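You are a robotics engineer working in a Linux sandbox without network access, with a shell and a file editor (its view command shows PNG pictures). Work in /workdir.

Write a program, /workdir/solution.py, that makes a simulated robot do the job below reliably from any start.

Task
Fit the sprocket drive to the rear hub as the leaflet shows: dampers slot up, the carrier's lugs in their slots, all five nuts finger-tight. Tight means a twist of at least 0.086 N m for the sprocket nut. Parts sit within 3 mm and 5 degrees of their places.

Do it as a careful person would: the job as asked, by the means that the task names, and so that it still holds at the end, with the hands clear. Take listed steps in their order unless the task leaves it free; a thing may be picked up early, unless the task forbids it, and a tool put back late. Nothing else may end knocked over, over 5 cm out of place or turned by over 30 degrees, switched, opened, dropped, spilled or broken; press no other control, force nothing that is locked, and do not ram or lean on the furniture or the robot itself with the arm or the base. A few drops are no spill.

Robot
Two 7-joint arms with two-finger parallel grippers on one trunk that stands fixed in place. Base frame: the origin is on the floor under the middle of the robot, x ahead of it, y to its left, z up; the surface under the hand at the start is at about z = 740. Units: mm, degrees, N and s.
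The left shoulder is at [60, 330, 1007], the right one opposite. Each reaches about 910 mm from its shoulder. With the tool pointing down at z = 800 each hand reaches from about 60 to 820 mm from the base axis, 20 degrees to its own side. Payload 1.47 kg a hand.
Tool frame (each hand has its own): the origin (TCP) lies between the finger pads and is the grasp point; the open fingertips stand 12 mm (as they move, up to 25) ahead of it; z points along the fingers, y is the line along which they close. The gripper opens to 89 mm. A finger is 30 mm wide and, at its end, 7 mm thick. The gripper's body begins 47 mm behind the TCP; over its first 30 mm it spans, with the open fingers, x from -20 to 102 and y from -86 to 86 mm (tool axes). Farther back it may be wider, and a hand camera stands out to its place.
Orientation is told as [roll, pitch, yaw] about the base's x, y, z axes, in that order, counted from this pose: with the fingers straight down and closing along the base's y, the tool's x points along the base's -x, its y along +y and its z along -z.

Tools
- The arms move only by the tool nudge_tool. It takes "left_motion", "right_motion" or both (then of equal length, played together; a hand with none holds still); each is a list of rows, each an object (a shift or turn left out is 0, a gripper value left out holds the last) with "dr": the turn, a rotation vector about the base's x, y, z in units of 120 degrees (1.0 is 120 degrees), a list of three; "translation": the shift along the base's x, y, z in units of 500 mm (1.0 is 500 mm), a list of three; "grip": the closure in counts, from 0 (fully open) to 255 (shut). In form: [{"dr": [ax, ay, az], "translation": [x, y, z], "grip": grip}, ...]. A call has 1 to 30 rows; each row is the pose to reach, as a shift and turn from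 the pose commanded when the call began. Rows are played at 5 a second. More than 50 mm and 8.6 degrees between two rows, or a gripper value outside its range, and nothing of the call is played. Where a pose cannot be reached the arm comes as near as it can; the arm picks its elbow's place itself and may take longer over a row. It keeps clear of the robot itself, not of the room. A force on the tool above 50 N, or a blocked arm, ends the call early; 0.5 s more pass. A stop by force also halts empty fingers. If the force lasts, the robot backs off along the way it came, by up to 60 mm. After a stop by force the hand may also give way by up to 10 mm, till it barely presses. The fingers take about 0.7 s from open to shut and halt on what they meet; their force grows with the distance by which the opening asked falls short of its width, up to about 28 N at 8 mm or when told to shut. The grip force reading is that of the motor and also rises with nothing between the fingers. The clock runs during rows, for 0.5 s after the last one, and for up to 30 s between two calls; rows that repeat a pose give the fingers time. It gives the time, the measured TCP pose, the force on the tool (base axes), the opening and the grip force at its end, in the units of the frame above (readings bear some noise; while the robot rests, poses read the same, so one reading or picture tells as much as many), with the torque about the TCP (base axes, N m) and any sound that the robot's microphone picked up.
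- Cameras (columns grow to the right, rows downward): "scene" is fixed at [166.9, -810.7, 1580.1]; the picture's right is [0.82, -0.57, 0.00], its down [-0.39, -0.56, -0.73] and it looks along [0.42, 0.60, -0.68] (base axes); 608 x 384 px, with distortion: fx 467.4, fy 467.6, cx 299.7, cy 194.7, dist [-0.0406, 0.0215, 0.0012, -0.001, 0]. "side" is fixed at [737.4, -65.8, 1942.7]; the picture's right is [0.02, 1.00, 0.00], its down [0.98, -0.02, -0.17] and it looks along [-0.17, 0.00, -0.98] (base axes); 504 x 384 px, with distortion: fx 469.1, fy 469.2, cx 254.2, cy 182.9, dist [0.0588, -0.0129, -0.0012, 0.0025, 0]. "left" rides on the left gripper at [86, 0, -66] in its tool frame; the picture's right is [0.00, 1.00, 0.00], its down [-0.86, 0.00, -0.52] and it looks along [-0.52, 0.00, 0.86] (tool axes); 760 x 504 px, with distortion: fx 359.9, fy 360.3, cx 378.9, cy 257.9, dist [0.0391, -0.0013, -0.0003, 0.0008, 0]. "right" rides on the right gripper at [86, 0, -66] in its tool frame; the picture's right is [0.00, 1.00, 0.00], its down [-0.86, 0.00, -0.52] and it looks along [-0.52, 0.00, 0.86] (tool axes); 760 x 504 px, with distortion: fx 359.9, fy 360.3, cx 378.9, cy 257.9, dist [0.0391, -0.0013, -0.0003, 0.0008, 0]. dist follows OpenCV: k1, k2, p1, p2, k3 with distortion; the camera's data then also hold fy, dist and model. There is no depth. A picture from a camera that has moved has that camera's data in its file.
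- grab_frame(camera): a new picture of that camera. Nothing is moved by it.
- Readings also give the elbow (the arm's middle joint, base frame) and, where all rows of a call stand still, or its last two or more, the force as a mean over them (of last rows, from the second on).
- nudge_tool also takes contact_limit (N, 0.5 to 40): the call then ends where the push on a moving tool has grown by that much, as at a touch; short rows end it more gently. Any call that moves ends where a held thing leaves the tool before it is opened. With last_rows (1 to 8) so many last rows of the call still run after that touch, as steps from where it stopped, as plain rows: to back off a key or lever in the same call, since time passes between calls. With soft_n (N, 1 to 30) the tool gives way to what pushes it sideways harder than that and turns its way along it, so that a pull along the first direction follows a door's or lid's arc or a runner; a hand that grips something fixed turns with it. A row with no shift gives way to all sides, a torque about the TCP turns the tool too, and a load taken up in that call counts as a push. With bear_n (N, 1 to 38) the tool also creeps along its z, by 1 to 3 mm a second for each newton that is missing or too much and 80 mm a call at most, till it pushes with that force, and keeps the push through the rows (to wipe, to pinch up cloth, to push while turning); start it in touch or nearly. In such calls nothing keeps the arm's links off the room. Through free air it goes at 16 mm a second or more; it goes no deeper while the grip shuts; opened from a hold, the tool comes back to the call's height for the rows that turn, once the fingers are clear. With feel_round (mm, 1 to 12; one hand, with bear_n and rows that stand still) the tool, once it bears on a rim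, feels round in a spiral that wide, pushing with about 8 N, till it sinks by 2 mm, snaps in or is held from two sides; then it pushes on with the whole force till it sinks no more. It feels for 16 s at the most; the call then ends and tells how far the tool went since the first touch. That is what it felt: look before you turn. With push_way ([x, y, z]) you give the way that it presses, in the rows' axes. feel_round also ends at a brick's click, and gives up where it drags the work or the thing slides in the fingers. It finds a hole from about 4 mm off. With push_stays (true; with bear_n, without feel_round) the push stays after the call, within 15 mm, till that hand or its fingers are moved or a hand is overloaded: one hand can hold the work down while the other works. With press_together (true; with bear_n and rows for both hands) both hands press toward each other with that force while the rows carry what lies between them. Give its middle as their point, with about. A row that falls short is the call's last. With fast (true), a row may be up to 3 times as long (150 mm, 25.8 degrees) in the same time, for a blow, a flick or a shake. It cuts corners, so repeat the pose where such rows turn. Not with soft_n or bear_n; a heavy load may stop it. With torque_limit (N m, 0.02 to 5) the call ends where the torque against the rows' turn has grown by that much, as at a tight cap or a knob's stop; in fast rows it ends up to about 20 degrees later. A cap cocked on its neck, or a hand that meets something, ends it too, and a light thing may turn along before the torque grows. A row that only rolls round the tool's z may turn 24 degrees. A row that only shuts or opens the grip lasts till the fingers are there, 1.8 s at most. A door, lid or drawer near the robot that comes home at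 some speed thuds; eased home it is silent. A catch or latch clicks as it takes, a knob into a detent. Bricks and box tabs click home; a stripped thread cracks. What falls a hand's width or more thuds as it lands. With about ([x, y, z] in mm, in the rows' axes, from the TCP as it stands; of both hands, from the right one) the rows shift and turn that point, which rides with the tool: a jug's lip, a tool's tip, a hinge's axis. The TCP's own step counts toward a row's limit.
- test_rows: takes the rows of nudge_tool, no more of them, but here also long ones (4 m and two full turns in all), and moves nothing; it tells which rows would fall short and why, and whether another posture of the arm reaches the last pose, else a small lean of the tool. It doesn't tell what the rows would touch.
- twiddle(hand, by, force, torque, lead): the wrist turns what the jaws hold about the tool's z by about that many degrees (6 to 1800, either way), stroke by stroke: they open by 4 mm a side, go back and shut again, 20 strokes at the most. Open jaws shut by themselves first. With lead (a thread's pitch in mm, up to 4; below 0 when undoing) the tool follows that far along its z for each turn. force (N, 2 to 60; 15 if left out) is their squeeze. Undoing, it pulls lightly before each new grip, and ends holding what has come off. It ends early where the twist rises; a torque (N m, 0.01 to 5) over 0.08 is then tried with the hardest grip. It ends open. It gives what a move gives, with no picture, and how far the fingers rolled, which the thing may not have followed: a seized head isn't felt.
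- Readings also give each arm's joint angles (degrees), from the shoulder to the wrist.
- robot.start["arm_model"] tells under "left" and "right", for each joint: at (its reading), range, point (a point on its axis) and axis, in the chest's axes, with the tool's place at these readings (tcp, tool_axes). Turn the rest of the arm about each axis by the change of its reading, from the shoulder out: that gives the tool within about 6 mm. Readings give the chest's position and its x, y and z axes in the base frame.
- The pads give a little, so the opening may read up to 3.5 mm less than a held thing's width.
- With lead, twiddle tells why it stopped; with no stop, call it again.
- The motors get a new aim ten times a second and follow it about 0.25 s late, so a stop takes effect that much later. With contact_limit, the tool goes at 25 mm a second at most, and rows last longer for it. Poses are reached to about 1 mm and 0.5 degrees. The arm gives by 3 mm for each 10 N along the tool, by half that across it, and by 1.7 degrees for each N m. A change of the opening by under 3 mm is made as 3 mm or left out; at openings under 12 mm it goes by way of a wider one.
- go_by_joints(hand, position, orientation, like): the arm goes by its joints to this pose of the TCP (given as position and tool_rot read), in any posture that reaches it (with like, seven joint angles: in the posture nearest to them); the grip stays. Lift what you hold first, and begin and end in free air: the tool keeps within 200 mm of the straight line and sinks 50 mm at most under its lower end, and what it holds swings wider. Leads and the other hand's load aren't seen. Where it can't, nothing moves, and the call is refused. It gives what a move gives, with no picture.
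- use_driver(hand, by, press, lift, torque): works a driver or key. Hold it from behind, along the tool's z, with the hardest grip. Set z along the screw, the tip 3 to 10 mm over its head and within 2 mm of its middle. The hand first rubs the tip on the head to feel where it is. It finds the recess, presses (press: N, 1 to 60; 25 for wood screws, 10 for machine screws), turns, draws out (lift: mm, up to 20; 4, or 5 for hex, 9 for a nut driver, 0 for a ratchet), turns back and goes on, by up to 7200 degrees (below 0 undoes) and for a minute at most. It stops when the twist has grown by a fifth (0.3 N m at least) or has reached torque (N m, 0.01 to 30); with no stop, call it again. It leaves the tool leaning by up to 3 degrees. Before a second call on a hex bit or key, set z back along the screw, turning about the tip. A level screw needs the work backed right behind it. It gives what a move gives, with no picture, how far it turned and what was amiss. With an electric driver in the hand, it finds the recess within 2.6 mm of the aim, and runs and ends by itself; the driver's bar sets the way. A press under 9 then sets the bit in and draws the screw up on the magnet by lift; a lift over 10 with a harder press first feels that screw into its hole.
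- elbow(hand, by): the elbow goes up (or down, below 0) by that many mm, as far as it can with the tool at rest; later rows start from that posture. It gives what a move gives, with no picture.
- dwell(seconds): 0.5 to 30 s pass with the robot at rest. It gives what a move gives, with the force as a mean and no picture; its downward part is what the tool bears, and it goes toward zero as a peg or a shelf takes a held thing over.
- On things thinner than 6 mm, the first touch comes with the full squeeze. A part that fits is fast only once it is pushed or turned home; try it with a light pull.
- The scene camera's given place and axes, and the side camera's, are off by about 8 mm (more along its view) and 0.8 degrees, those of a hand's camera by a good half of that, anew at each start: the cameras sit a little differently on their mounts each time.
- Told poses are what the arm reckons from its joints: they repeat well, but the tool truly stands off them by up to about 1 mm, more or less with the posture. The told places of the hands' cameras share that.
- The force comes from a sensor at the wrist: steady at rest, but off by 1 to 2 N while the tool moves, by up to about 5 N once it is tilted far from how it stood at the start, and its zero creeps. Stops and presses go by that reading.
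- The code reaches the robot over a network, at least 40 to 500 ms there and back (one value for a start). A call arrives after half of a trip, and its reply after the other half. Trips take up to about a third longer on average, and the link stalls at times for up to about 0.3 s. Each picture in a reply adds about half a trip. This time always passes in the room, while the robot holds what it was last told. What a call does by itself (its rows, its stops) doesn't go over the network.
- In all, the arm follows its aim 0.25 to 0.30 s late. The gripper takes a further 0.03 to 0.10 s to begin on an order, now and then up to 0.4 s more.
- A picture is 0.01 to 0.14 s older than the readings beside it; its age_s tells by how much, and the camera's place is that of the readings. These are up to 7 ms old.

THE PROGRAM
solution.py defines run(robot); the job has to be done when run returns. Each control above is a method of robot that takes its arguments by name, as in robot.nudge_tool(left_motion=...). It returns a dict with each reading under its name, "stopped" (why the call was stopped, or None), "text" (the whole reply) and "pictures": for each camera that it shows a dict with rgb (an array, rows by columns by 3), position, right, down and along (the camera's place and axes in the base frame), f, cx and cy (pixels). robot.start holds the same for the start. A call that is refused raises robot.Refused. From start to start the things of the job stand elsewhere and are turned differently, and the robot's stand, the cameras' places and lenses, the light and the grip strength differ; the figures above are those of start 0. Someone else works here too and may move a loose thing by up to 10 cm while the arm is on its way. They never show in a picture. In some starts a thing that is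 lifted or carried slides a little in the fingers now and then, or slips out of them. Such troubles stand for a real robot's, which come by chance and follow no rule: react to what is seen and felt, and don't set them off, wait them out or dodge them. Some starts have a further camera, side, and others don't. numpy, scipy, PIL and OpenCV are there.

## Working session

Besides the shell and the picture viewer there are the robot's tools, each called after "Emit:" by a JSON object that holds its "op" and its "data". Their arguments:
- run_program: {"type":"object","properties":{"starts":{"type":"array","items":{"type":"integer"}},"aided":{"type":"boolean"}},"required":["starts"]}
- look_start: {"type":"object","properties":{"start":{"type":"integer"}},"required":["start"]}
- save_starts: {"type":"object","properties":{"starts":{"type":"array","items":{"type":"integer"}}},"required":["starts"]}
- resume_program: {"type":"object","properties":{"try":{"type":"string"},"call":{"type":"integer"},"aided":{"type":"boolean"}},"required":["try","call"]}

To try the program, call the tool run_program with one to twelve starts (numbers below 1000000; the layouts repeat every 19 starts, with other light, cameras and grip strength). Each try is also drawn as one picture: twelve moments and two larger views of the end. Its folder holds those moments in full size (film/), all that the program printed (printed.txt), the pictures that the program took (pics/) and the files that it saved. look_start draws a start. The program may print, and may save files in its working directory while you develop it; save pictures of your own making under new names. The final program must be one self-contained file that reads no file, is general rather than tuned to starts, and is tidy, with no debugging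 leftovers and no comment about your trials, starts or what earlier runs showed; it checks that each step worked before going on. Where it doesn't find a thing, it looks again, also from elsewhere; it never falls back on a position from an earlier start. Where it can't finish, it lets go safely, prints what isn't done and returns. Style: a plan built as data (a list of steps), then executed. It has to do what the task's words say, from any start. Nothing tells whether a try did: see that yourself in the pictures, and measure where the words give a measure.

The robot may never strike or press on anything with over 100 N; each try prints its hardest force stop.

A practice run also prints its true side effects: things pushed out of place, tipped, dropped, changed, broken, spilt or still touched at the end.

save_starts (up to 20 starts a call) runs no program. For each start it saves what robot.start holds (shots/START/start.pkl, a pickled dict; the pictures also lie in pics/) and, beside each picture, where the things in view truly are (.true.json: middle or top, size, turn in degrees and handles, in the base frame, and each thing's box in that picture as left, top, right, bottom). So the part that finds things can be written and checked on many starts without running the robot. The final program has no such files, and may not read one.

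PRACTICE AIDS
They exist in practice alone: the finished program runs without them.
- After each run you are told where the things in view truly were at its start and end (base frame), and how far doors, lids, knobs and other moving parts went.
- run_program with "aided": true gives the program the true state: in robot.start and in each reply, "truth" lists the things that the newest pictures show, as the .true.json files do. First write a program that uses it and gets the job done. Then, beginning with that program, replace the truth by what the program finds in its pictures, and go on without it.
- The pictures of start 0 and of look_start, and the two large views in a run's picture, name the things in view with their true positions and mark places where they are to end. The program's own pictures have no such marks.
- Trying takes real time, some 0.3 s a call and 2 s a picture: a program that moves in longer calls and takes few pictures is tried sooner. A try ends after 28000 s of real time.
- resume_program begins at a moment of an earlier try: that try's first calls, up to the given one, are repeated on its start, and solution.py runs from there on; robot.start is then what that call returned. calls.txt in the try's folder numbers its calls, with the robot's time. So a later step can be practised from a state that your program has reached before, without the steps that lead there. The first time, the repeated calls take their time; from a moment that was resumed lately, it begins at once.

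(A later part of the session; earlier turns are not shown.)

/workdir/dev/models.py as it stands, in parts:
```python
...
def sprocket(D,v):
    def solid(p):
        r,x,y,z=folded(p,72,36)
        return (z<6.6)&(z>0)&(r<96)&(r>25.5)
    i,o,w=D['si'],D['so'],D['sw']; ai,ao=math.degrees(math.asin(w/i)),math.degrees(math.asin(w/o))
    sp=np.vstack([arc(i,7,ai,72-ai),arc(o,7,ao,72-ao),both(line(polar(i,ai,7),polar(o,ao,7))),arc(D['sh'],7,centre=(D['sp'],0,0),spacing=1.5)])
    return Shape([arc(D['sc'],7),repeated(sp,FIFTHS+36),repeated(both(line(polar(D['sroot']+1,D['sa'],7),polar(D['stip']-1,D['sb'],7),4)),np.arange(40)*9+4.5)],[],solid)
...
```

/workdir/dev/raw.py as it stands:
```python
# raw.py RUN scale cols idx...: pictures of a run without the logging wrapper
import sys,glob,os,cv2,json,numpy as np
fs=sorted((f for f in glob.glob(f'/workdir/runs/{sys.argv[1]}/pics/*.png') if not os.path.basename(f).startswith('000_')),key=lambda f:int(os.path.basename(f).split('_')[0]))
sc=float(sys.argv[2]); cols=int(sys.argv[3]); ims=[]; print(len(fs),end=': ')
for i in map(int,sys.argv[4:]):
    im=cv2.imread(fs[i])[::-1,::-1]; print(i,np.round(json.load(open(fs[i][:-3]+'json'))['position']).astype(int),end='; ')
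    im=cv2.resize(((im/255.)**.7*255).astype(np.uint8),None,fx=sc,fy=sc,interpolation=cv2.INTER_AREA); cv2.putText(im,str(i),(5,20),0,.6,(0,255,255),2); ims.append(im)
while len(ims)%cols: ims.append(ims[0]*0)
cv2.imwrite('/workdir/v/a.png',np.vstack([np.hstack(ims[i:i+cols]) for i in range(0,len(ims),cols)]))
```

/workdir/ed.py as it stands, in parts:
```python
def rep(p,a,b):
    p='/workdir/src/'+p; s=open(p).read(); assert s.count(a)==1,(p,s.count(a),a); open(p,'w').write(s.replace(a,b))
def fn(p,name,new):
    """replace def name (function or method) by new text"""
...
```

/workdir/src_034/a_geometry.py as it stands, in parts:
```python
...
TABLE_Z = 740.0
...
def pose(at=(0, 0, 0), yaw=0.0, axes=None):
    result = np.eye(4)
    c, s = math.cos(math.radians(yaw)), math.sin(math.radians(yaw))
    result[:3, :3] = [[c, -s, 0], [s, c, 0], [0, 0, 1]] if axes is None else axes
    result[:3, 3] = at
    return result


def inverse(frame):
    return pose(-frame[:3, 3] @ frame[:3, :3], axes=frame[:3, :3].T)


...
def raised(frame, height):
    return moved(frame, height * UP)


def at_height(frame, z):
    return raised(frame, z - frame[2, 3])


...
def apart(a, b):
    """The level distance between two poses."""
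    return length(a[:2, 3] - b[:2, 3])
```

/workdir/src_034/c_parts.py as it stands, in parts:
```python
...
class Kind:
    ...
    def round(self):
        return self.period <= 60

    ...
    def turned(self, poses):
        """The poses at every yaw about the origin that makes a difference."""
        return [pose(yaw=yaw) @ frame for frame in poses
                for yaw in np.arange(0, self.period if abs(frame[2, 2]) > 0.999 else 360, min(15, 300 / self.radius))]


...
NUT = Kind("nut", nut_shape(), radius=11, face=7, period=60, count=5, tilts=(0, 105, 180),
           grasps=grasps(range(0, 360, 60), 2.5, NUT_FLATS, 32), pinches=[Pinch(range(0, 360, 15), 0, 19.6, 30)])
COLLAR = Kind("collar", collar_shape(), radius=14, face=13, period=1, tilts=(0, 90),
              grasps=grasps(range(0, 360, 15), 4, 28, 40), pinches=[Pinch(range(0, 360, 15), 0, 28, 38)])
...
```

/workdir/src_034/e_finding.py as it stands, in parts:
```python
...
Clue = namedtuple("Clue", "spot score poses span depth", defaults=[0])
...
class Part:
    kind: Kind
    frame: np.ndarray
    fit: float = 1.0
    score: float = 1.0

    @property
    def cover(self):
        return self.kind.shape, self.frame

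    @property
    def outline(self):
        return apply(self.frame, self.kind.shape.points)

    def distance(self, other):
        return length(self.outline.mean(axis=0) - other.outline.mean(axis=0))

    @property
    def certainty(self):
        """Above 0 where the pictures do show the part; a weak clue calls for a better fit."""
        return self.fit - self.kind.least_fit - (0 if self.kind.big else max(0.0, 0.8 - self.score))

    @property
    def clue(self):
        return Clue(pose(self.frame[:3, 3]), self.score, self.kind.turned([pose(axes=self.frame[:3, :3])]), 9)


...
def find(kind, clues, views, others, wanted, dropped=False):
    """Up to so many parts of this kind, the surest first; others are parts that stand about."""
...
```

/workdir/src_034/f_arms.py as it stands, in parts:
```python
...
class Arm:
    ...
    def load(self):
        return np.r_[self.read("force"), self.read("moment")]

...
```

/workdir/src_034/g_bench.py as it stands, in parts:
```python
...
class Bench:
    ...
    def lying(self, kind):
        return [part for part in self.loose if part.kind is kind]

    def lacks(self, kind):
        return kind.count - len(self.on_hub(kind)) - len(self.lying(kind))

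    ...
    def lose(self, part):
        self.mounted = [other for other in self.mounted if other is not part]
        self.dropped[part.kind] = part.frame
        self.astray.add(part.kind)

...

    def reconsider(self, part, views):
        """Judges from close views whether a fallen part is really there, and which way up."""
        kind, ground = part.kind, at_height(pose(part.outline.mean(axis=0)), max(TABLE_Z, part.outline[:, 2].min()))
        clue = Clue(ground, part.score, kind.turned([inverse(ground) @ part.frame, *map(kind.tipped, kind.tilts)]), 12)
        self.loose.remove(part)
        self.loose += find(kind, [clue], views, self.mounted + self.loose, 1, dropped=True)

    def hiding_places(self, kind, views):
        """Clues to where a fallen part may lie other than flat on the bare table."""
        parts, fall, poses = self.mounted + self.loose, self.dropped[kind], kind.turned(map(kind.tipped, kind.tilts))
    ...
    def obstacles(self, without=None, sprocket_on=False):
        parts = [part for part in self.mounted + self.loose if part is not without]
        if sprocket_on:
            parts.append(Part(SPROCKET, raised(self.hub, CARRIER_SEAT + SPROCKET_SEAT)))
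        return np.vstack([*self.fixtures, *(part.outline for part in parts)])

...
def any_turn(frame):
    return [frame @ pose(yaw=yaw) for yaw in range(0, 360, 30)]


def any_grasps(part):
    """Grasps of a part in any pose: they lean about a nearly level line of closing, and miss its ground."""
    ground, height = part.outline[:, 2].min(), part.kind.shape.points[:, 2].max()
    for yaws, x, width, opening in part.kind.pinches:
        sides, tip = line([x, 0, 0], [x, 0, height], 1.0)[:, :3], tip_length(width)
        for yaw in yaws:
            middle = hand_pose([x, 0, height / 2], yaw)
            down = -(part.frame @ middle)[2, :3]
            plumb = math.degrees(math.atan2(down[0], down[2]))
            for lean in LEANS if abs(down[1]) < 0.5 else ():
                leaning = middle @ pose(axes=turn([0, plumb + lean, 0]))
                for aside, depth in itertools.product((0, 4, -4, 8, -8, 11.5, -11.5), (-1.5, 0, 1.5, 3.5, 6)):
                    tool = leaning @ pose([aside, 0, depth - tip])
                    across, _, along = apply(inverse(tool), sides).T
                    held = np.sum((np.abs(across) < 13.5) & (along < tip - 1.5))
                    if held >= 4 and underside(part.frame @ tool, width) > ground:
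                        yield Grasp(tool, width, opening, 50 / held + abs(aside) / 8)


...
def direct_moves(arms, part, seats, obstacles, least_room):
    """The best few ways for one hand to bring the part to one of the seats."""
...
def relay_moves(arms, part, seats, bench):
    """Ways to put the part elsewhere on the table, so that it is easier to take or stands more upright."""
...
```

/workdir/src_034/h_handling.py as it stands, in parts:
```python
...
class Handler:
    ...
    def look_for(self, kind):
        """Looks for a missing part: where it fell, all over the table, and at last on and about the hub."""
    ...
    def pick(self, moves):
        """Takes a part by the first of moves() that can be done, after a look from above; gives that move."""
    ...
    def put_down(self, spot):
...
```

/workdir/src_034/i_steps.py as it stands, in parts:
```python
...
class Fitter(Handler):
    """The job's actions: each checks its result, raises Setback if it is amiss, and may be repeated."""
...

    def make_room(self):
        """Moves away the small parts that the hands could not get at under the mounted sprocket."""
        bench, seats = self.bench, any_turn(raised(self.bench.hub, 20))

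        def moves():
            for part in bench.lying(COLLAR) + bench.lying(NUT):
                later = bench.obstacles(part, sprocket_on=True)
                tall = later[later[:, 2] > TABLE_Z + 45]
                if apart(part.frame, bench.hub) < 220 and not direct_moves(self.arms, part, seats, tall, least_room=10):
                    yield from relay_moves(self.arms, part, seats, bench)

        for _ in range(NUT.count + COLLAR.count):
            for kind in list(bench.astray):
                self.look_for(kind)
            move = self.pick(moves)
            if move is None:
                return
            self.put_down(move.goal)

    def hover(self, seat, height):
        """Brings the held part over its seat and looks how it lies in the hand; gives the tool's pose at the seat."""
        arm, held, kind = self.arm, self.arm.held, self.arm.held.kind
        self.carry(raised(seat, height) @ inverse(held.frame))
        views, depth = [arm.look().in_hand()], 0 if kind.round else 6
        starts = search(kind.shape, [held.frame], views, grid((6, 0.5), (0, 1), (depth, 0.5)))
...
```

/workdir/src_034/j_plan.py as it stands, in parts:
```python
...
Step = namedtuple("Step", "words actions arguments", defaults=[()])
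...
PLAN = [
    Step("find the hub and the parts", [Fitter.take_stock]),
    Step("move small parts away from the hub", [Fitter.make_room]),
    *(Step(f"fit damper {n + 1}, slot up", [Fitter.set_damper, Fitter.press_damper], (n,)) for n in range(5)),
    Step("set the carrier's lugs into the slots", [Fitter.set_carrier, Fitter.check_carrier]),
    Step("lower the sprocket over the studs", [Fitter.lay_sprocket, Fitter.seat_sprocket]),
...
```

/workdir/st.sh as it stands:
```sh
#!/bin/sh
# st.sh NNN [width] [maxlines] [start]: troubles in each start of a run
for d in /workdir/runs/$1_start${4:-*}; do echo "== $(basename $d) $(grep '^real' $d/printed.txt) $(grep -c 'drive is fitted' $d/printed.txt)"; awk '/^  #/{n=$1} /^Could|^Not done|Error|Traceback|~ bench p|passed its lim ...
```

View /workdir/v/a.png

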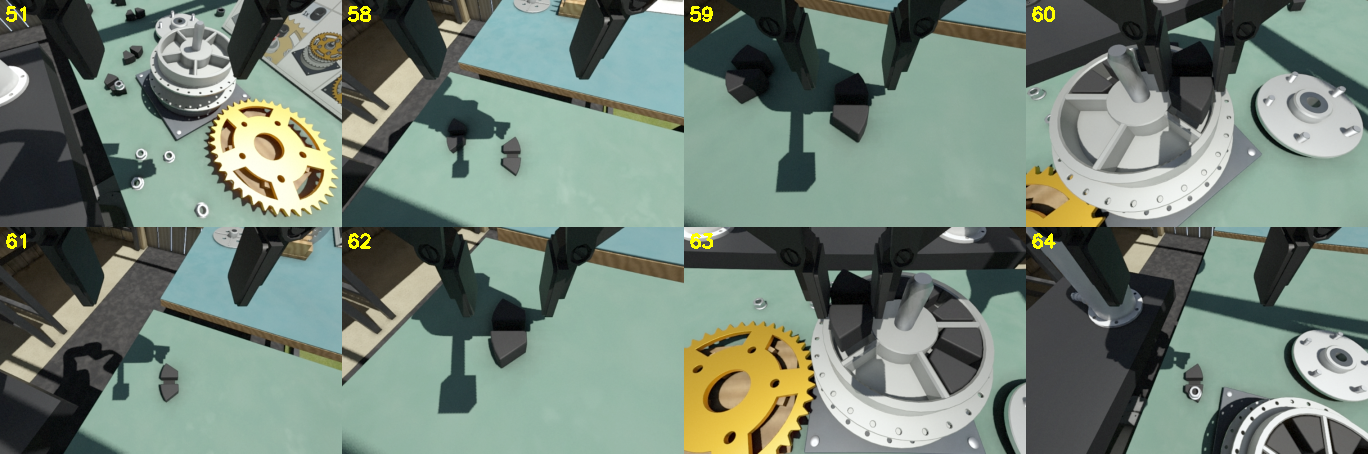

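```bash
cd /workdir/dev; cat > a.py <<'E'
import glob,os,json,cv2,numpy as np
fs=sorted((f for f in glob.glob('/workdir/runs/035_start173/pics/*.png') if not os.path.basename(f).startswith('000_')),key=lambda f:int(os.path.basename(f).split('_')[0]))
ims=[]
for i,f in enumerate(fs):
    j=json.load(open(f[:-3]+'json'))
    if i>72 and j['position'][2]<945:
        z=np.array(j['along'])*.856-np.array(j['down'])*.517; lean=np.degrees(np.arccos(min(1,-z[2])))
        print(i,np.round(j['position']).astype(int),round(lean),end='; ')
        im=cv2.imread(f)[::-1,::-1][130:330,280:480]; im=cv2.resize(((im/255.)**.7*255).astype(np.uint8),(190,190)); cv2.putText(im,f'{i} {lean:.0f}',(5,180),0,.6,(0,255,255),2); ims.append(im)
while len(ims)%7: ims.append(ims[0]*0)
cv2.imwrite('/workdir/v/a.png',np.vstack([np.hstack(ims[i:i+7]) for i in range(0,len(ims),7)]))
E
python3 a.py
```

```text
73 [673 374 889] 0; 78 [ 557 -187  880] 0; 85 [ 440 -135  867] 0; 90 [241 142 867] 0; 95 [ 373 -253  867] 1; 100 [ 371 -160  868] 0; 105 [ 515 -270  867] 0; 107 [326 -76 867] 0; 115 [289 -20 877] 15; 123 [294  14 876] 18; 131 [395  27 854] 9; 139 [307 -61 859] 17; 147 [ 483 -272  854] 9; 155 [415 -82 867] 0; 163 [437 -97 867] 0; 171 [330  52 855] 9; 179 [306 -65 866] 14; 187 [ 457 -237  869] 14; 195 [399 -79 862] 15; 203 [ 468 -223  866] 4; 211 [409 -88 867] 0; 216 [332   8 869] 0; 
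```

View /workdir/v/a.png

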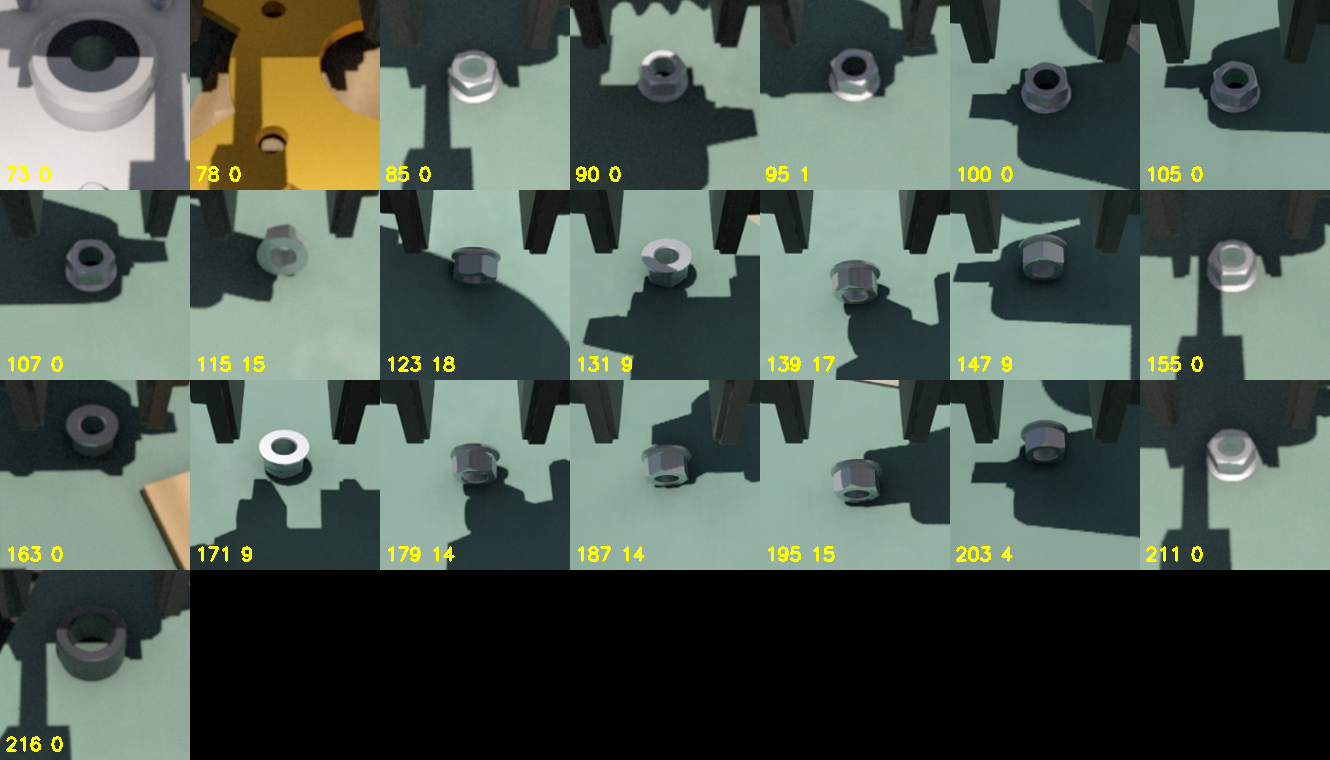

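```bash
cd /workdir; cat > e.py <<'E'
from ed import *
fn('g_bench.py','reconsider','''
    def reconsider(self, part, views):
        """Judges from close views whether a fallen part is really there, which way up, and whether on top of another."""
        kind, ground = part.kind, at_height(pose(part.outline.mean(axis=0)), max(TABLE_Z, part.foot))
        poses = kind.turned([inverse(ground) @ part.frame, *map(kind.tipped, kind.tilts)])
        clues = [Clue(ground, part.score, poses, 12), Clue(raised(ground, 18), min(part.score, 0.8) - 0.08, poses, 21, 9)]
        self.loose.remove(part)
        self.loose += find(kind, clues, views, self.mounted + self.loose, 1, dropped=True)
''')
rep('g_bench.py','ground, height = part.outline[:, 2].min(), part','ground, height = part.foot, part')
rep('e_finding.py','''    def distance(self, other):''','''    @property
    def foot(self):
        return self.outline[:, 2].min()

    def distance(self, other):''')
fn('i_steps.py','make_room','''
    def make_room(self):
        """Moves away the small parts that lie on others, or where no hand gets at them under the mounted sprocket."""
        bench, seats = self.bench, any_turn(raised(self.bench.hub, 20))

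        def moves():
            for part in bench.lying(COLLAR) + bench.lying(NUT):
                later = bench.obstacles(part, sprocket_on=True)
                tall, near = later[later[:, 2] > TABLE_Z + 45], apart(part.frame, bench.hub) < 220
                if part.foot > TABLE_Z + 8 or (near and not direct_moves(self.arms, part, seats, tall, least_room=10)):
                    yield from relay_moves(self.arms, part, seats, bench)

        def missing():
            return [kind for kind in (COLLAR, NUT) if kind in bench.dropped and bench.lacks(kind)]

        for _ in range(NUT.count + COLLAR.count):
            for kind in missing():
                self.look_for(kind)
            move = self.pick(moves)
            if move:
                self.put_down(move.goal)
            elif not missing():
                return
''')
rep('j_plan.py','''    Step("move small parts away from the hub", [Fitter.make_room]),
''','''    Step("move small parts out of the way", [Fitter.make_room]),
''')
rep('j_plan.py','''    Step("set the carrier's''','''    Step("see that no small part lies on the hub", [Fitter.make_room]),
    Step("set the carrier's''')
E
python3 e.py; awk 'length>120' src/*.py; cat > dev/_s164.py <<'E'

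def _lost(F): F.bench.lose(Part(NUT,pose([305,175,775])))
PLAN[:]=[PLAN[0],Step('lost',[_lost]),PLAN[1],PLAN[-1]]
E
./mk.sh dev/_s164.py; grep -n -E "go_by|grab" runs/035_start164/calls.txt | awk -F'[: ]' '$1>300 && $1<400{printf "%s:%s ",$1,substr($5,1,2)}'
```

```text
        """Judges from close views whether a fallen part is really there, which way up, and whether on top of another."""
        clues = [Clue(ground, part.score, poses, 12), Clue(raised(ground, 18), min(part.score, 0.8) - 0.08, poses, 21, 9)]
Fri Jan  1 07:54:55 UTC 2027
321:gr 327:gr 332:gr 376:gr 380:gr 385:gr 
```

Emit:
{"op": "resume_program", "data": {"try": "035_start164", "call": 93}}

```text
start 164: the program ran to its end; ended at 599 s after 157 calls; force stops 0; side effects: none; picture: runs/036_start164/film.png
truly, at the start (base frame, mm): rubber damper middle [448.0, 560.0, 751.0], turned 19.0 degrees; rubber damper middle [296.0, 193.0, 751.0], turned 15.0 degrees; rubber damper middle [330.0, 564.0, 751.0], turned -157.0 degrees; rubber damper middle [375.0, 271.0, 751.0], turned -69.0 degrees; rubber damper middle [462.0, 445.0, 751.0], turned -93.0 degrees; sprocket carrier middle [540.0, 296.0, 760.0], turned -100.0 degrees; rear sprocket middle [484.0, -100.0, 761.0], turned -83.0 degrees; axle collar middle [717.0, 313.0, 748.0], turned -121.0 degrees; sprocket nut middle [324.0, -120.0, 746.0], turned 92.0 degrees; sprocket nut middle [251.0, -31.0, 746.0], turned -94.0 degrees; sprocket nut middle [278.0, 12.0, 746.0], turned -44.0 degrees; sprocket nut middle [300.0, 110.0, 746.0], turned -61.0 degrees; sprocket nut middle [321.0, -19.0, 746.0], turned -173.0 degrees; sprocket rest middle [484.0, -100.0, 749.0], turned -83.0 degrees
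truly, at the end (base frame, mm): rubber damper middle [448.0, 560.0, 751.0], turned 19.0 degrees; rubber damper middle [296.0, 193.0, 751.0], turned 15.0 degrees; rubber damper middle [330.0, 564.0, 751.0], turned -157.0 degrees; rubber damper middle [375.0, 271.0, 751.0], turned -69.0 degrees; rubber damper middle [462.0, 445.0, 751.0], turned -93.0 degrees; sprocket carrier middle [540.0, 296.0, 760.0], turned -100.0 degrees; rear sprocket middle [484.0, -100.0, 761.0], turned -83.0 degrees; axle collar middle [717.0, 313.0, 748.0], turned -121.0 degrees; sprocket nut middle [324.0, -120.0, 746.0], turned 92.0 degrees; sprocket nut middle [251.0, -31.0, 746.0], turned -94.0 degrees; sprocket nut middle [278.0, 12.0, 746.0], turned -44.0 degrees; sprocket nut middle [340.0, 330.0, 746.0], turned -30.0 degrees; sprocket nut middle [321.0, -19.0, 746.0], turned -173.0 degrees
```

```bash
cd /workdir && ./st.sh 036 200 20; grep "~ bench [0-9]" runs/036_start164/printed.txt
```

```text
== 036_start164 real 349 sim 599.4 1
#56 p22 new [(nut,[306,171,751],105,.77)]
#62 p25 => None
#90 p37 new [(nut,[435,443,737],100,.82)]
#98 p40 => None
#120 p48 new [(nut,[302,173,762],1,.82)]
#126 p51 => (nut,[302,173,762],0,.82)
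#149 p56 new [(nut,[340,330,740],0,.82)]
#155 p59 => (nut,[340,330,740],0,.82)
  ~ bench 11541
```

```bash
cd /workdir && ls && ls src && awk 'length>120 {print FILENAME": "FNR": "$0}' src/*.py
```

```text
__pycache__
dev
e.py
ed.py
lc.sh
lg.sh
mk.sh
pics
runs
shots
solution.py
solution_035.py
src
src_018
src_019
src_021
src_027
src_034
st.sh
start0
summ.py
v
a_geometry.py
b_shapes.py
c_parts.py
d_views.py
e_finding.py
f_arms.py
g_bench.py
h_handling.py
i_steps.py
j_plan.py
src/g_bench.py: 112:         """Judges from close views whether a fallen part is really there, which way up, and whether on top of another."""
src/g_bench.py: 115:         clues = [Clue(ground, part.score, poses, 12), Clue(raised(ground, 18), min(part.score, 0.8) - 0.08, poses, 21, 9)]
```

```bash
cd /workdir && diff -r src_034 src
```

```text
diff -r src_034/e_finding.py src/e_finding.py
28a29,32
>     @property
>     def foot(self):
>         return self.outline[:, 2].min()
> 
diff -r src_034/g_bench.py src/g_bench.py
112,114c112,115
<         """Judges from close views whether a fallen part is really there, and which way up."""
<         kind, ground = part.kind, at_height(pose(part.outline.mean(axis=0)), max(TABLE_Z, part.outline[:, 2].min()))
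<         clue = Clue(ground, part.score, kind.turned([inverse(ground) @ part.frame, *map(kind.tipped, kind.tilts)]), 12)
---
>         """Judges from close views whether a fallen part is really there, which way up, and whether on top of another."""
>         kind, ground = part.kind, at_height(pose(part.outline.mean(axis=0)), max(TABLE_Z, part.foot))
>         poses = kind.turned([inverse(ground) @ part.frame, *map(kind.tipped, kind.tilts)])
>         clues = [Clue(ground, part.score, poses, 12), Clue(raised(ground, 18), min(part.score, 0.8) - 0.08, poses, 21, 9)]
116c117
<         self.loose += find(kind, [clue], views, self.mounted + self.loose, 1, dropped=True)
---
>         self.loose += find(kind, clues, views, self.mounted + self.loose, 1, dropped=True)
194c195
<     ground, height = part.outline[:, 2].min(), part.kind.shape.points[:, 2].max()
---
>     ground, height = part.foot, part.kind.shape.points[:, 2].max()
diff -r src_034/i_steps.py src/i_steps.py
25c25
<         """Moves away the small parts that the hands could not get at under the mounted sprocket."""
---
>         """Moves away the small parts that lie on others, or where no hand gets at them under the mounted sprocket."""
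31,32c31,32
<                 tall = later[later[:, 2] > TABLE_Z + 45]
<                 if apart(part.frame, bench.hub) < 220 and not direct_moves(self.arms, part, seats, tall, least_room=10):
---
>                 tall, near = later[later[:, 2] > TABLE_Z + 45], apart(part.frame, bench.hub) < 220
>                 if part.foot > TABLE_Z + 8 or (near and not direct_moves(self.arms, part, seats, tall, least_room=10)):
34a35,37
>         def missing():
>             return [kind for kind in (COLLAR, NUT) if kind in bench.dropped and bench.lacks(kind)]
> 
36c39
<             for kind in list(bench.astray):
---
>             for kind in missing():
39c42,44
<             if move is None:
---
>             if move:
>                 self.put_down(move.goal)
>             elif not missing():
41d45
<             self.put_down(move.goal)
diff -r src_034/j_plan.py src/j_plan.py
9c9
<     Step("move small parts away from the hub", [Fitter.make_room]),
---
>     Step("move small parts out of the way", [Fitter.make_room]),
10a11
>     Step("see that no small part lies on the hub", [Fitter.make_room]),
```

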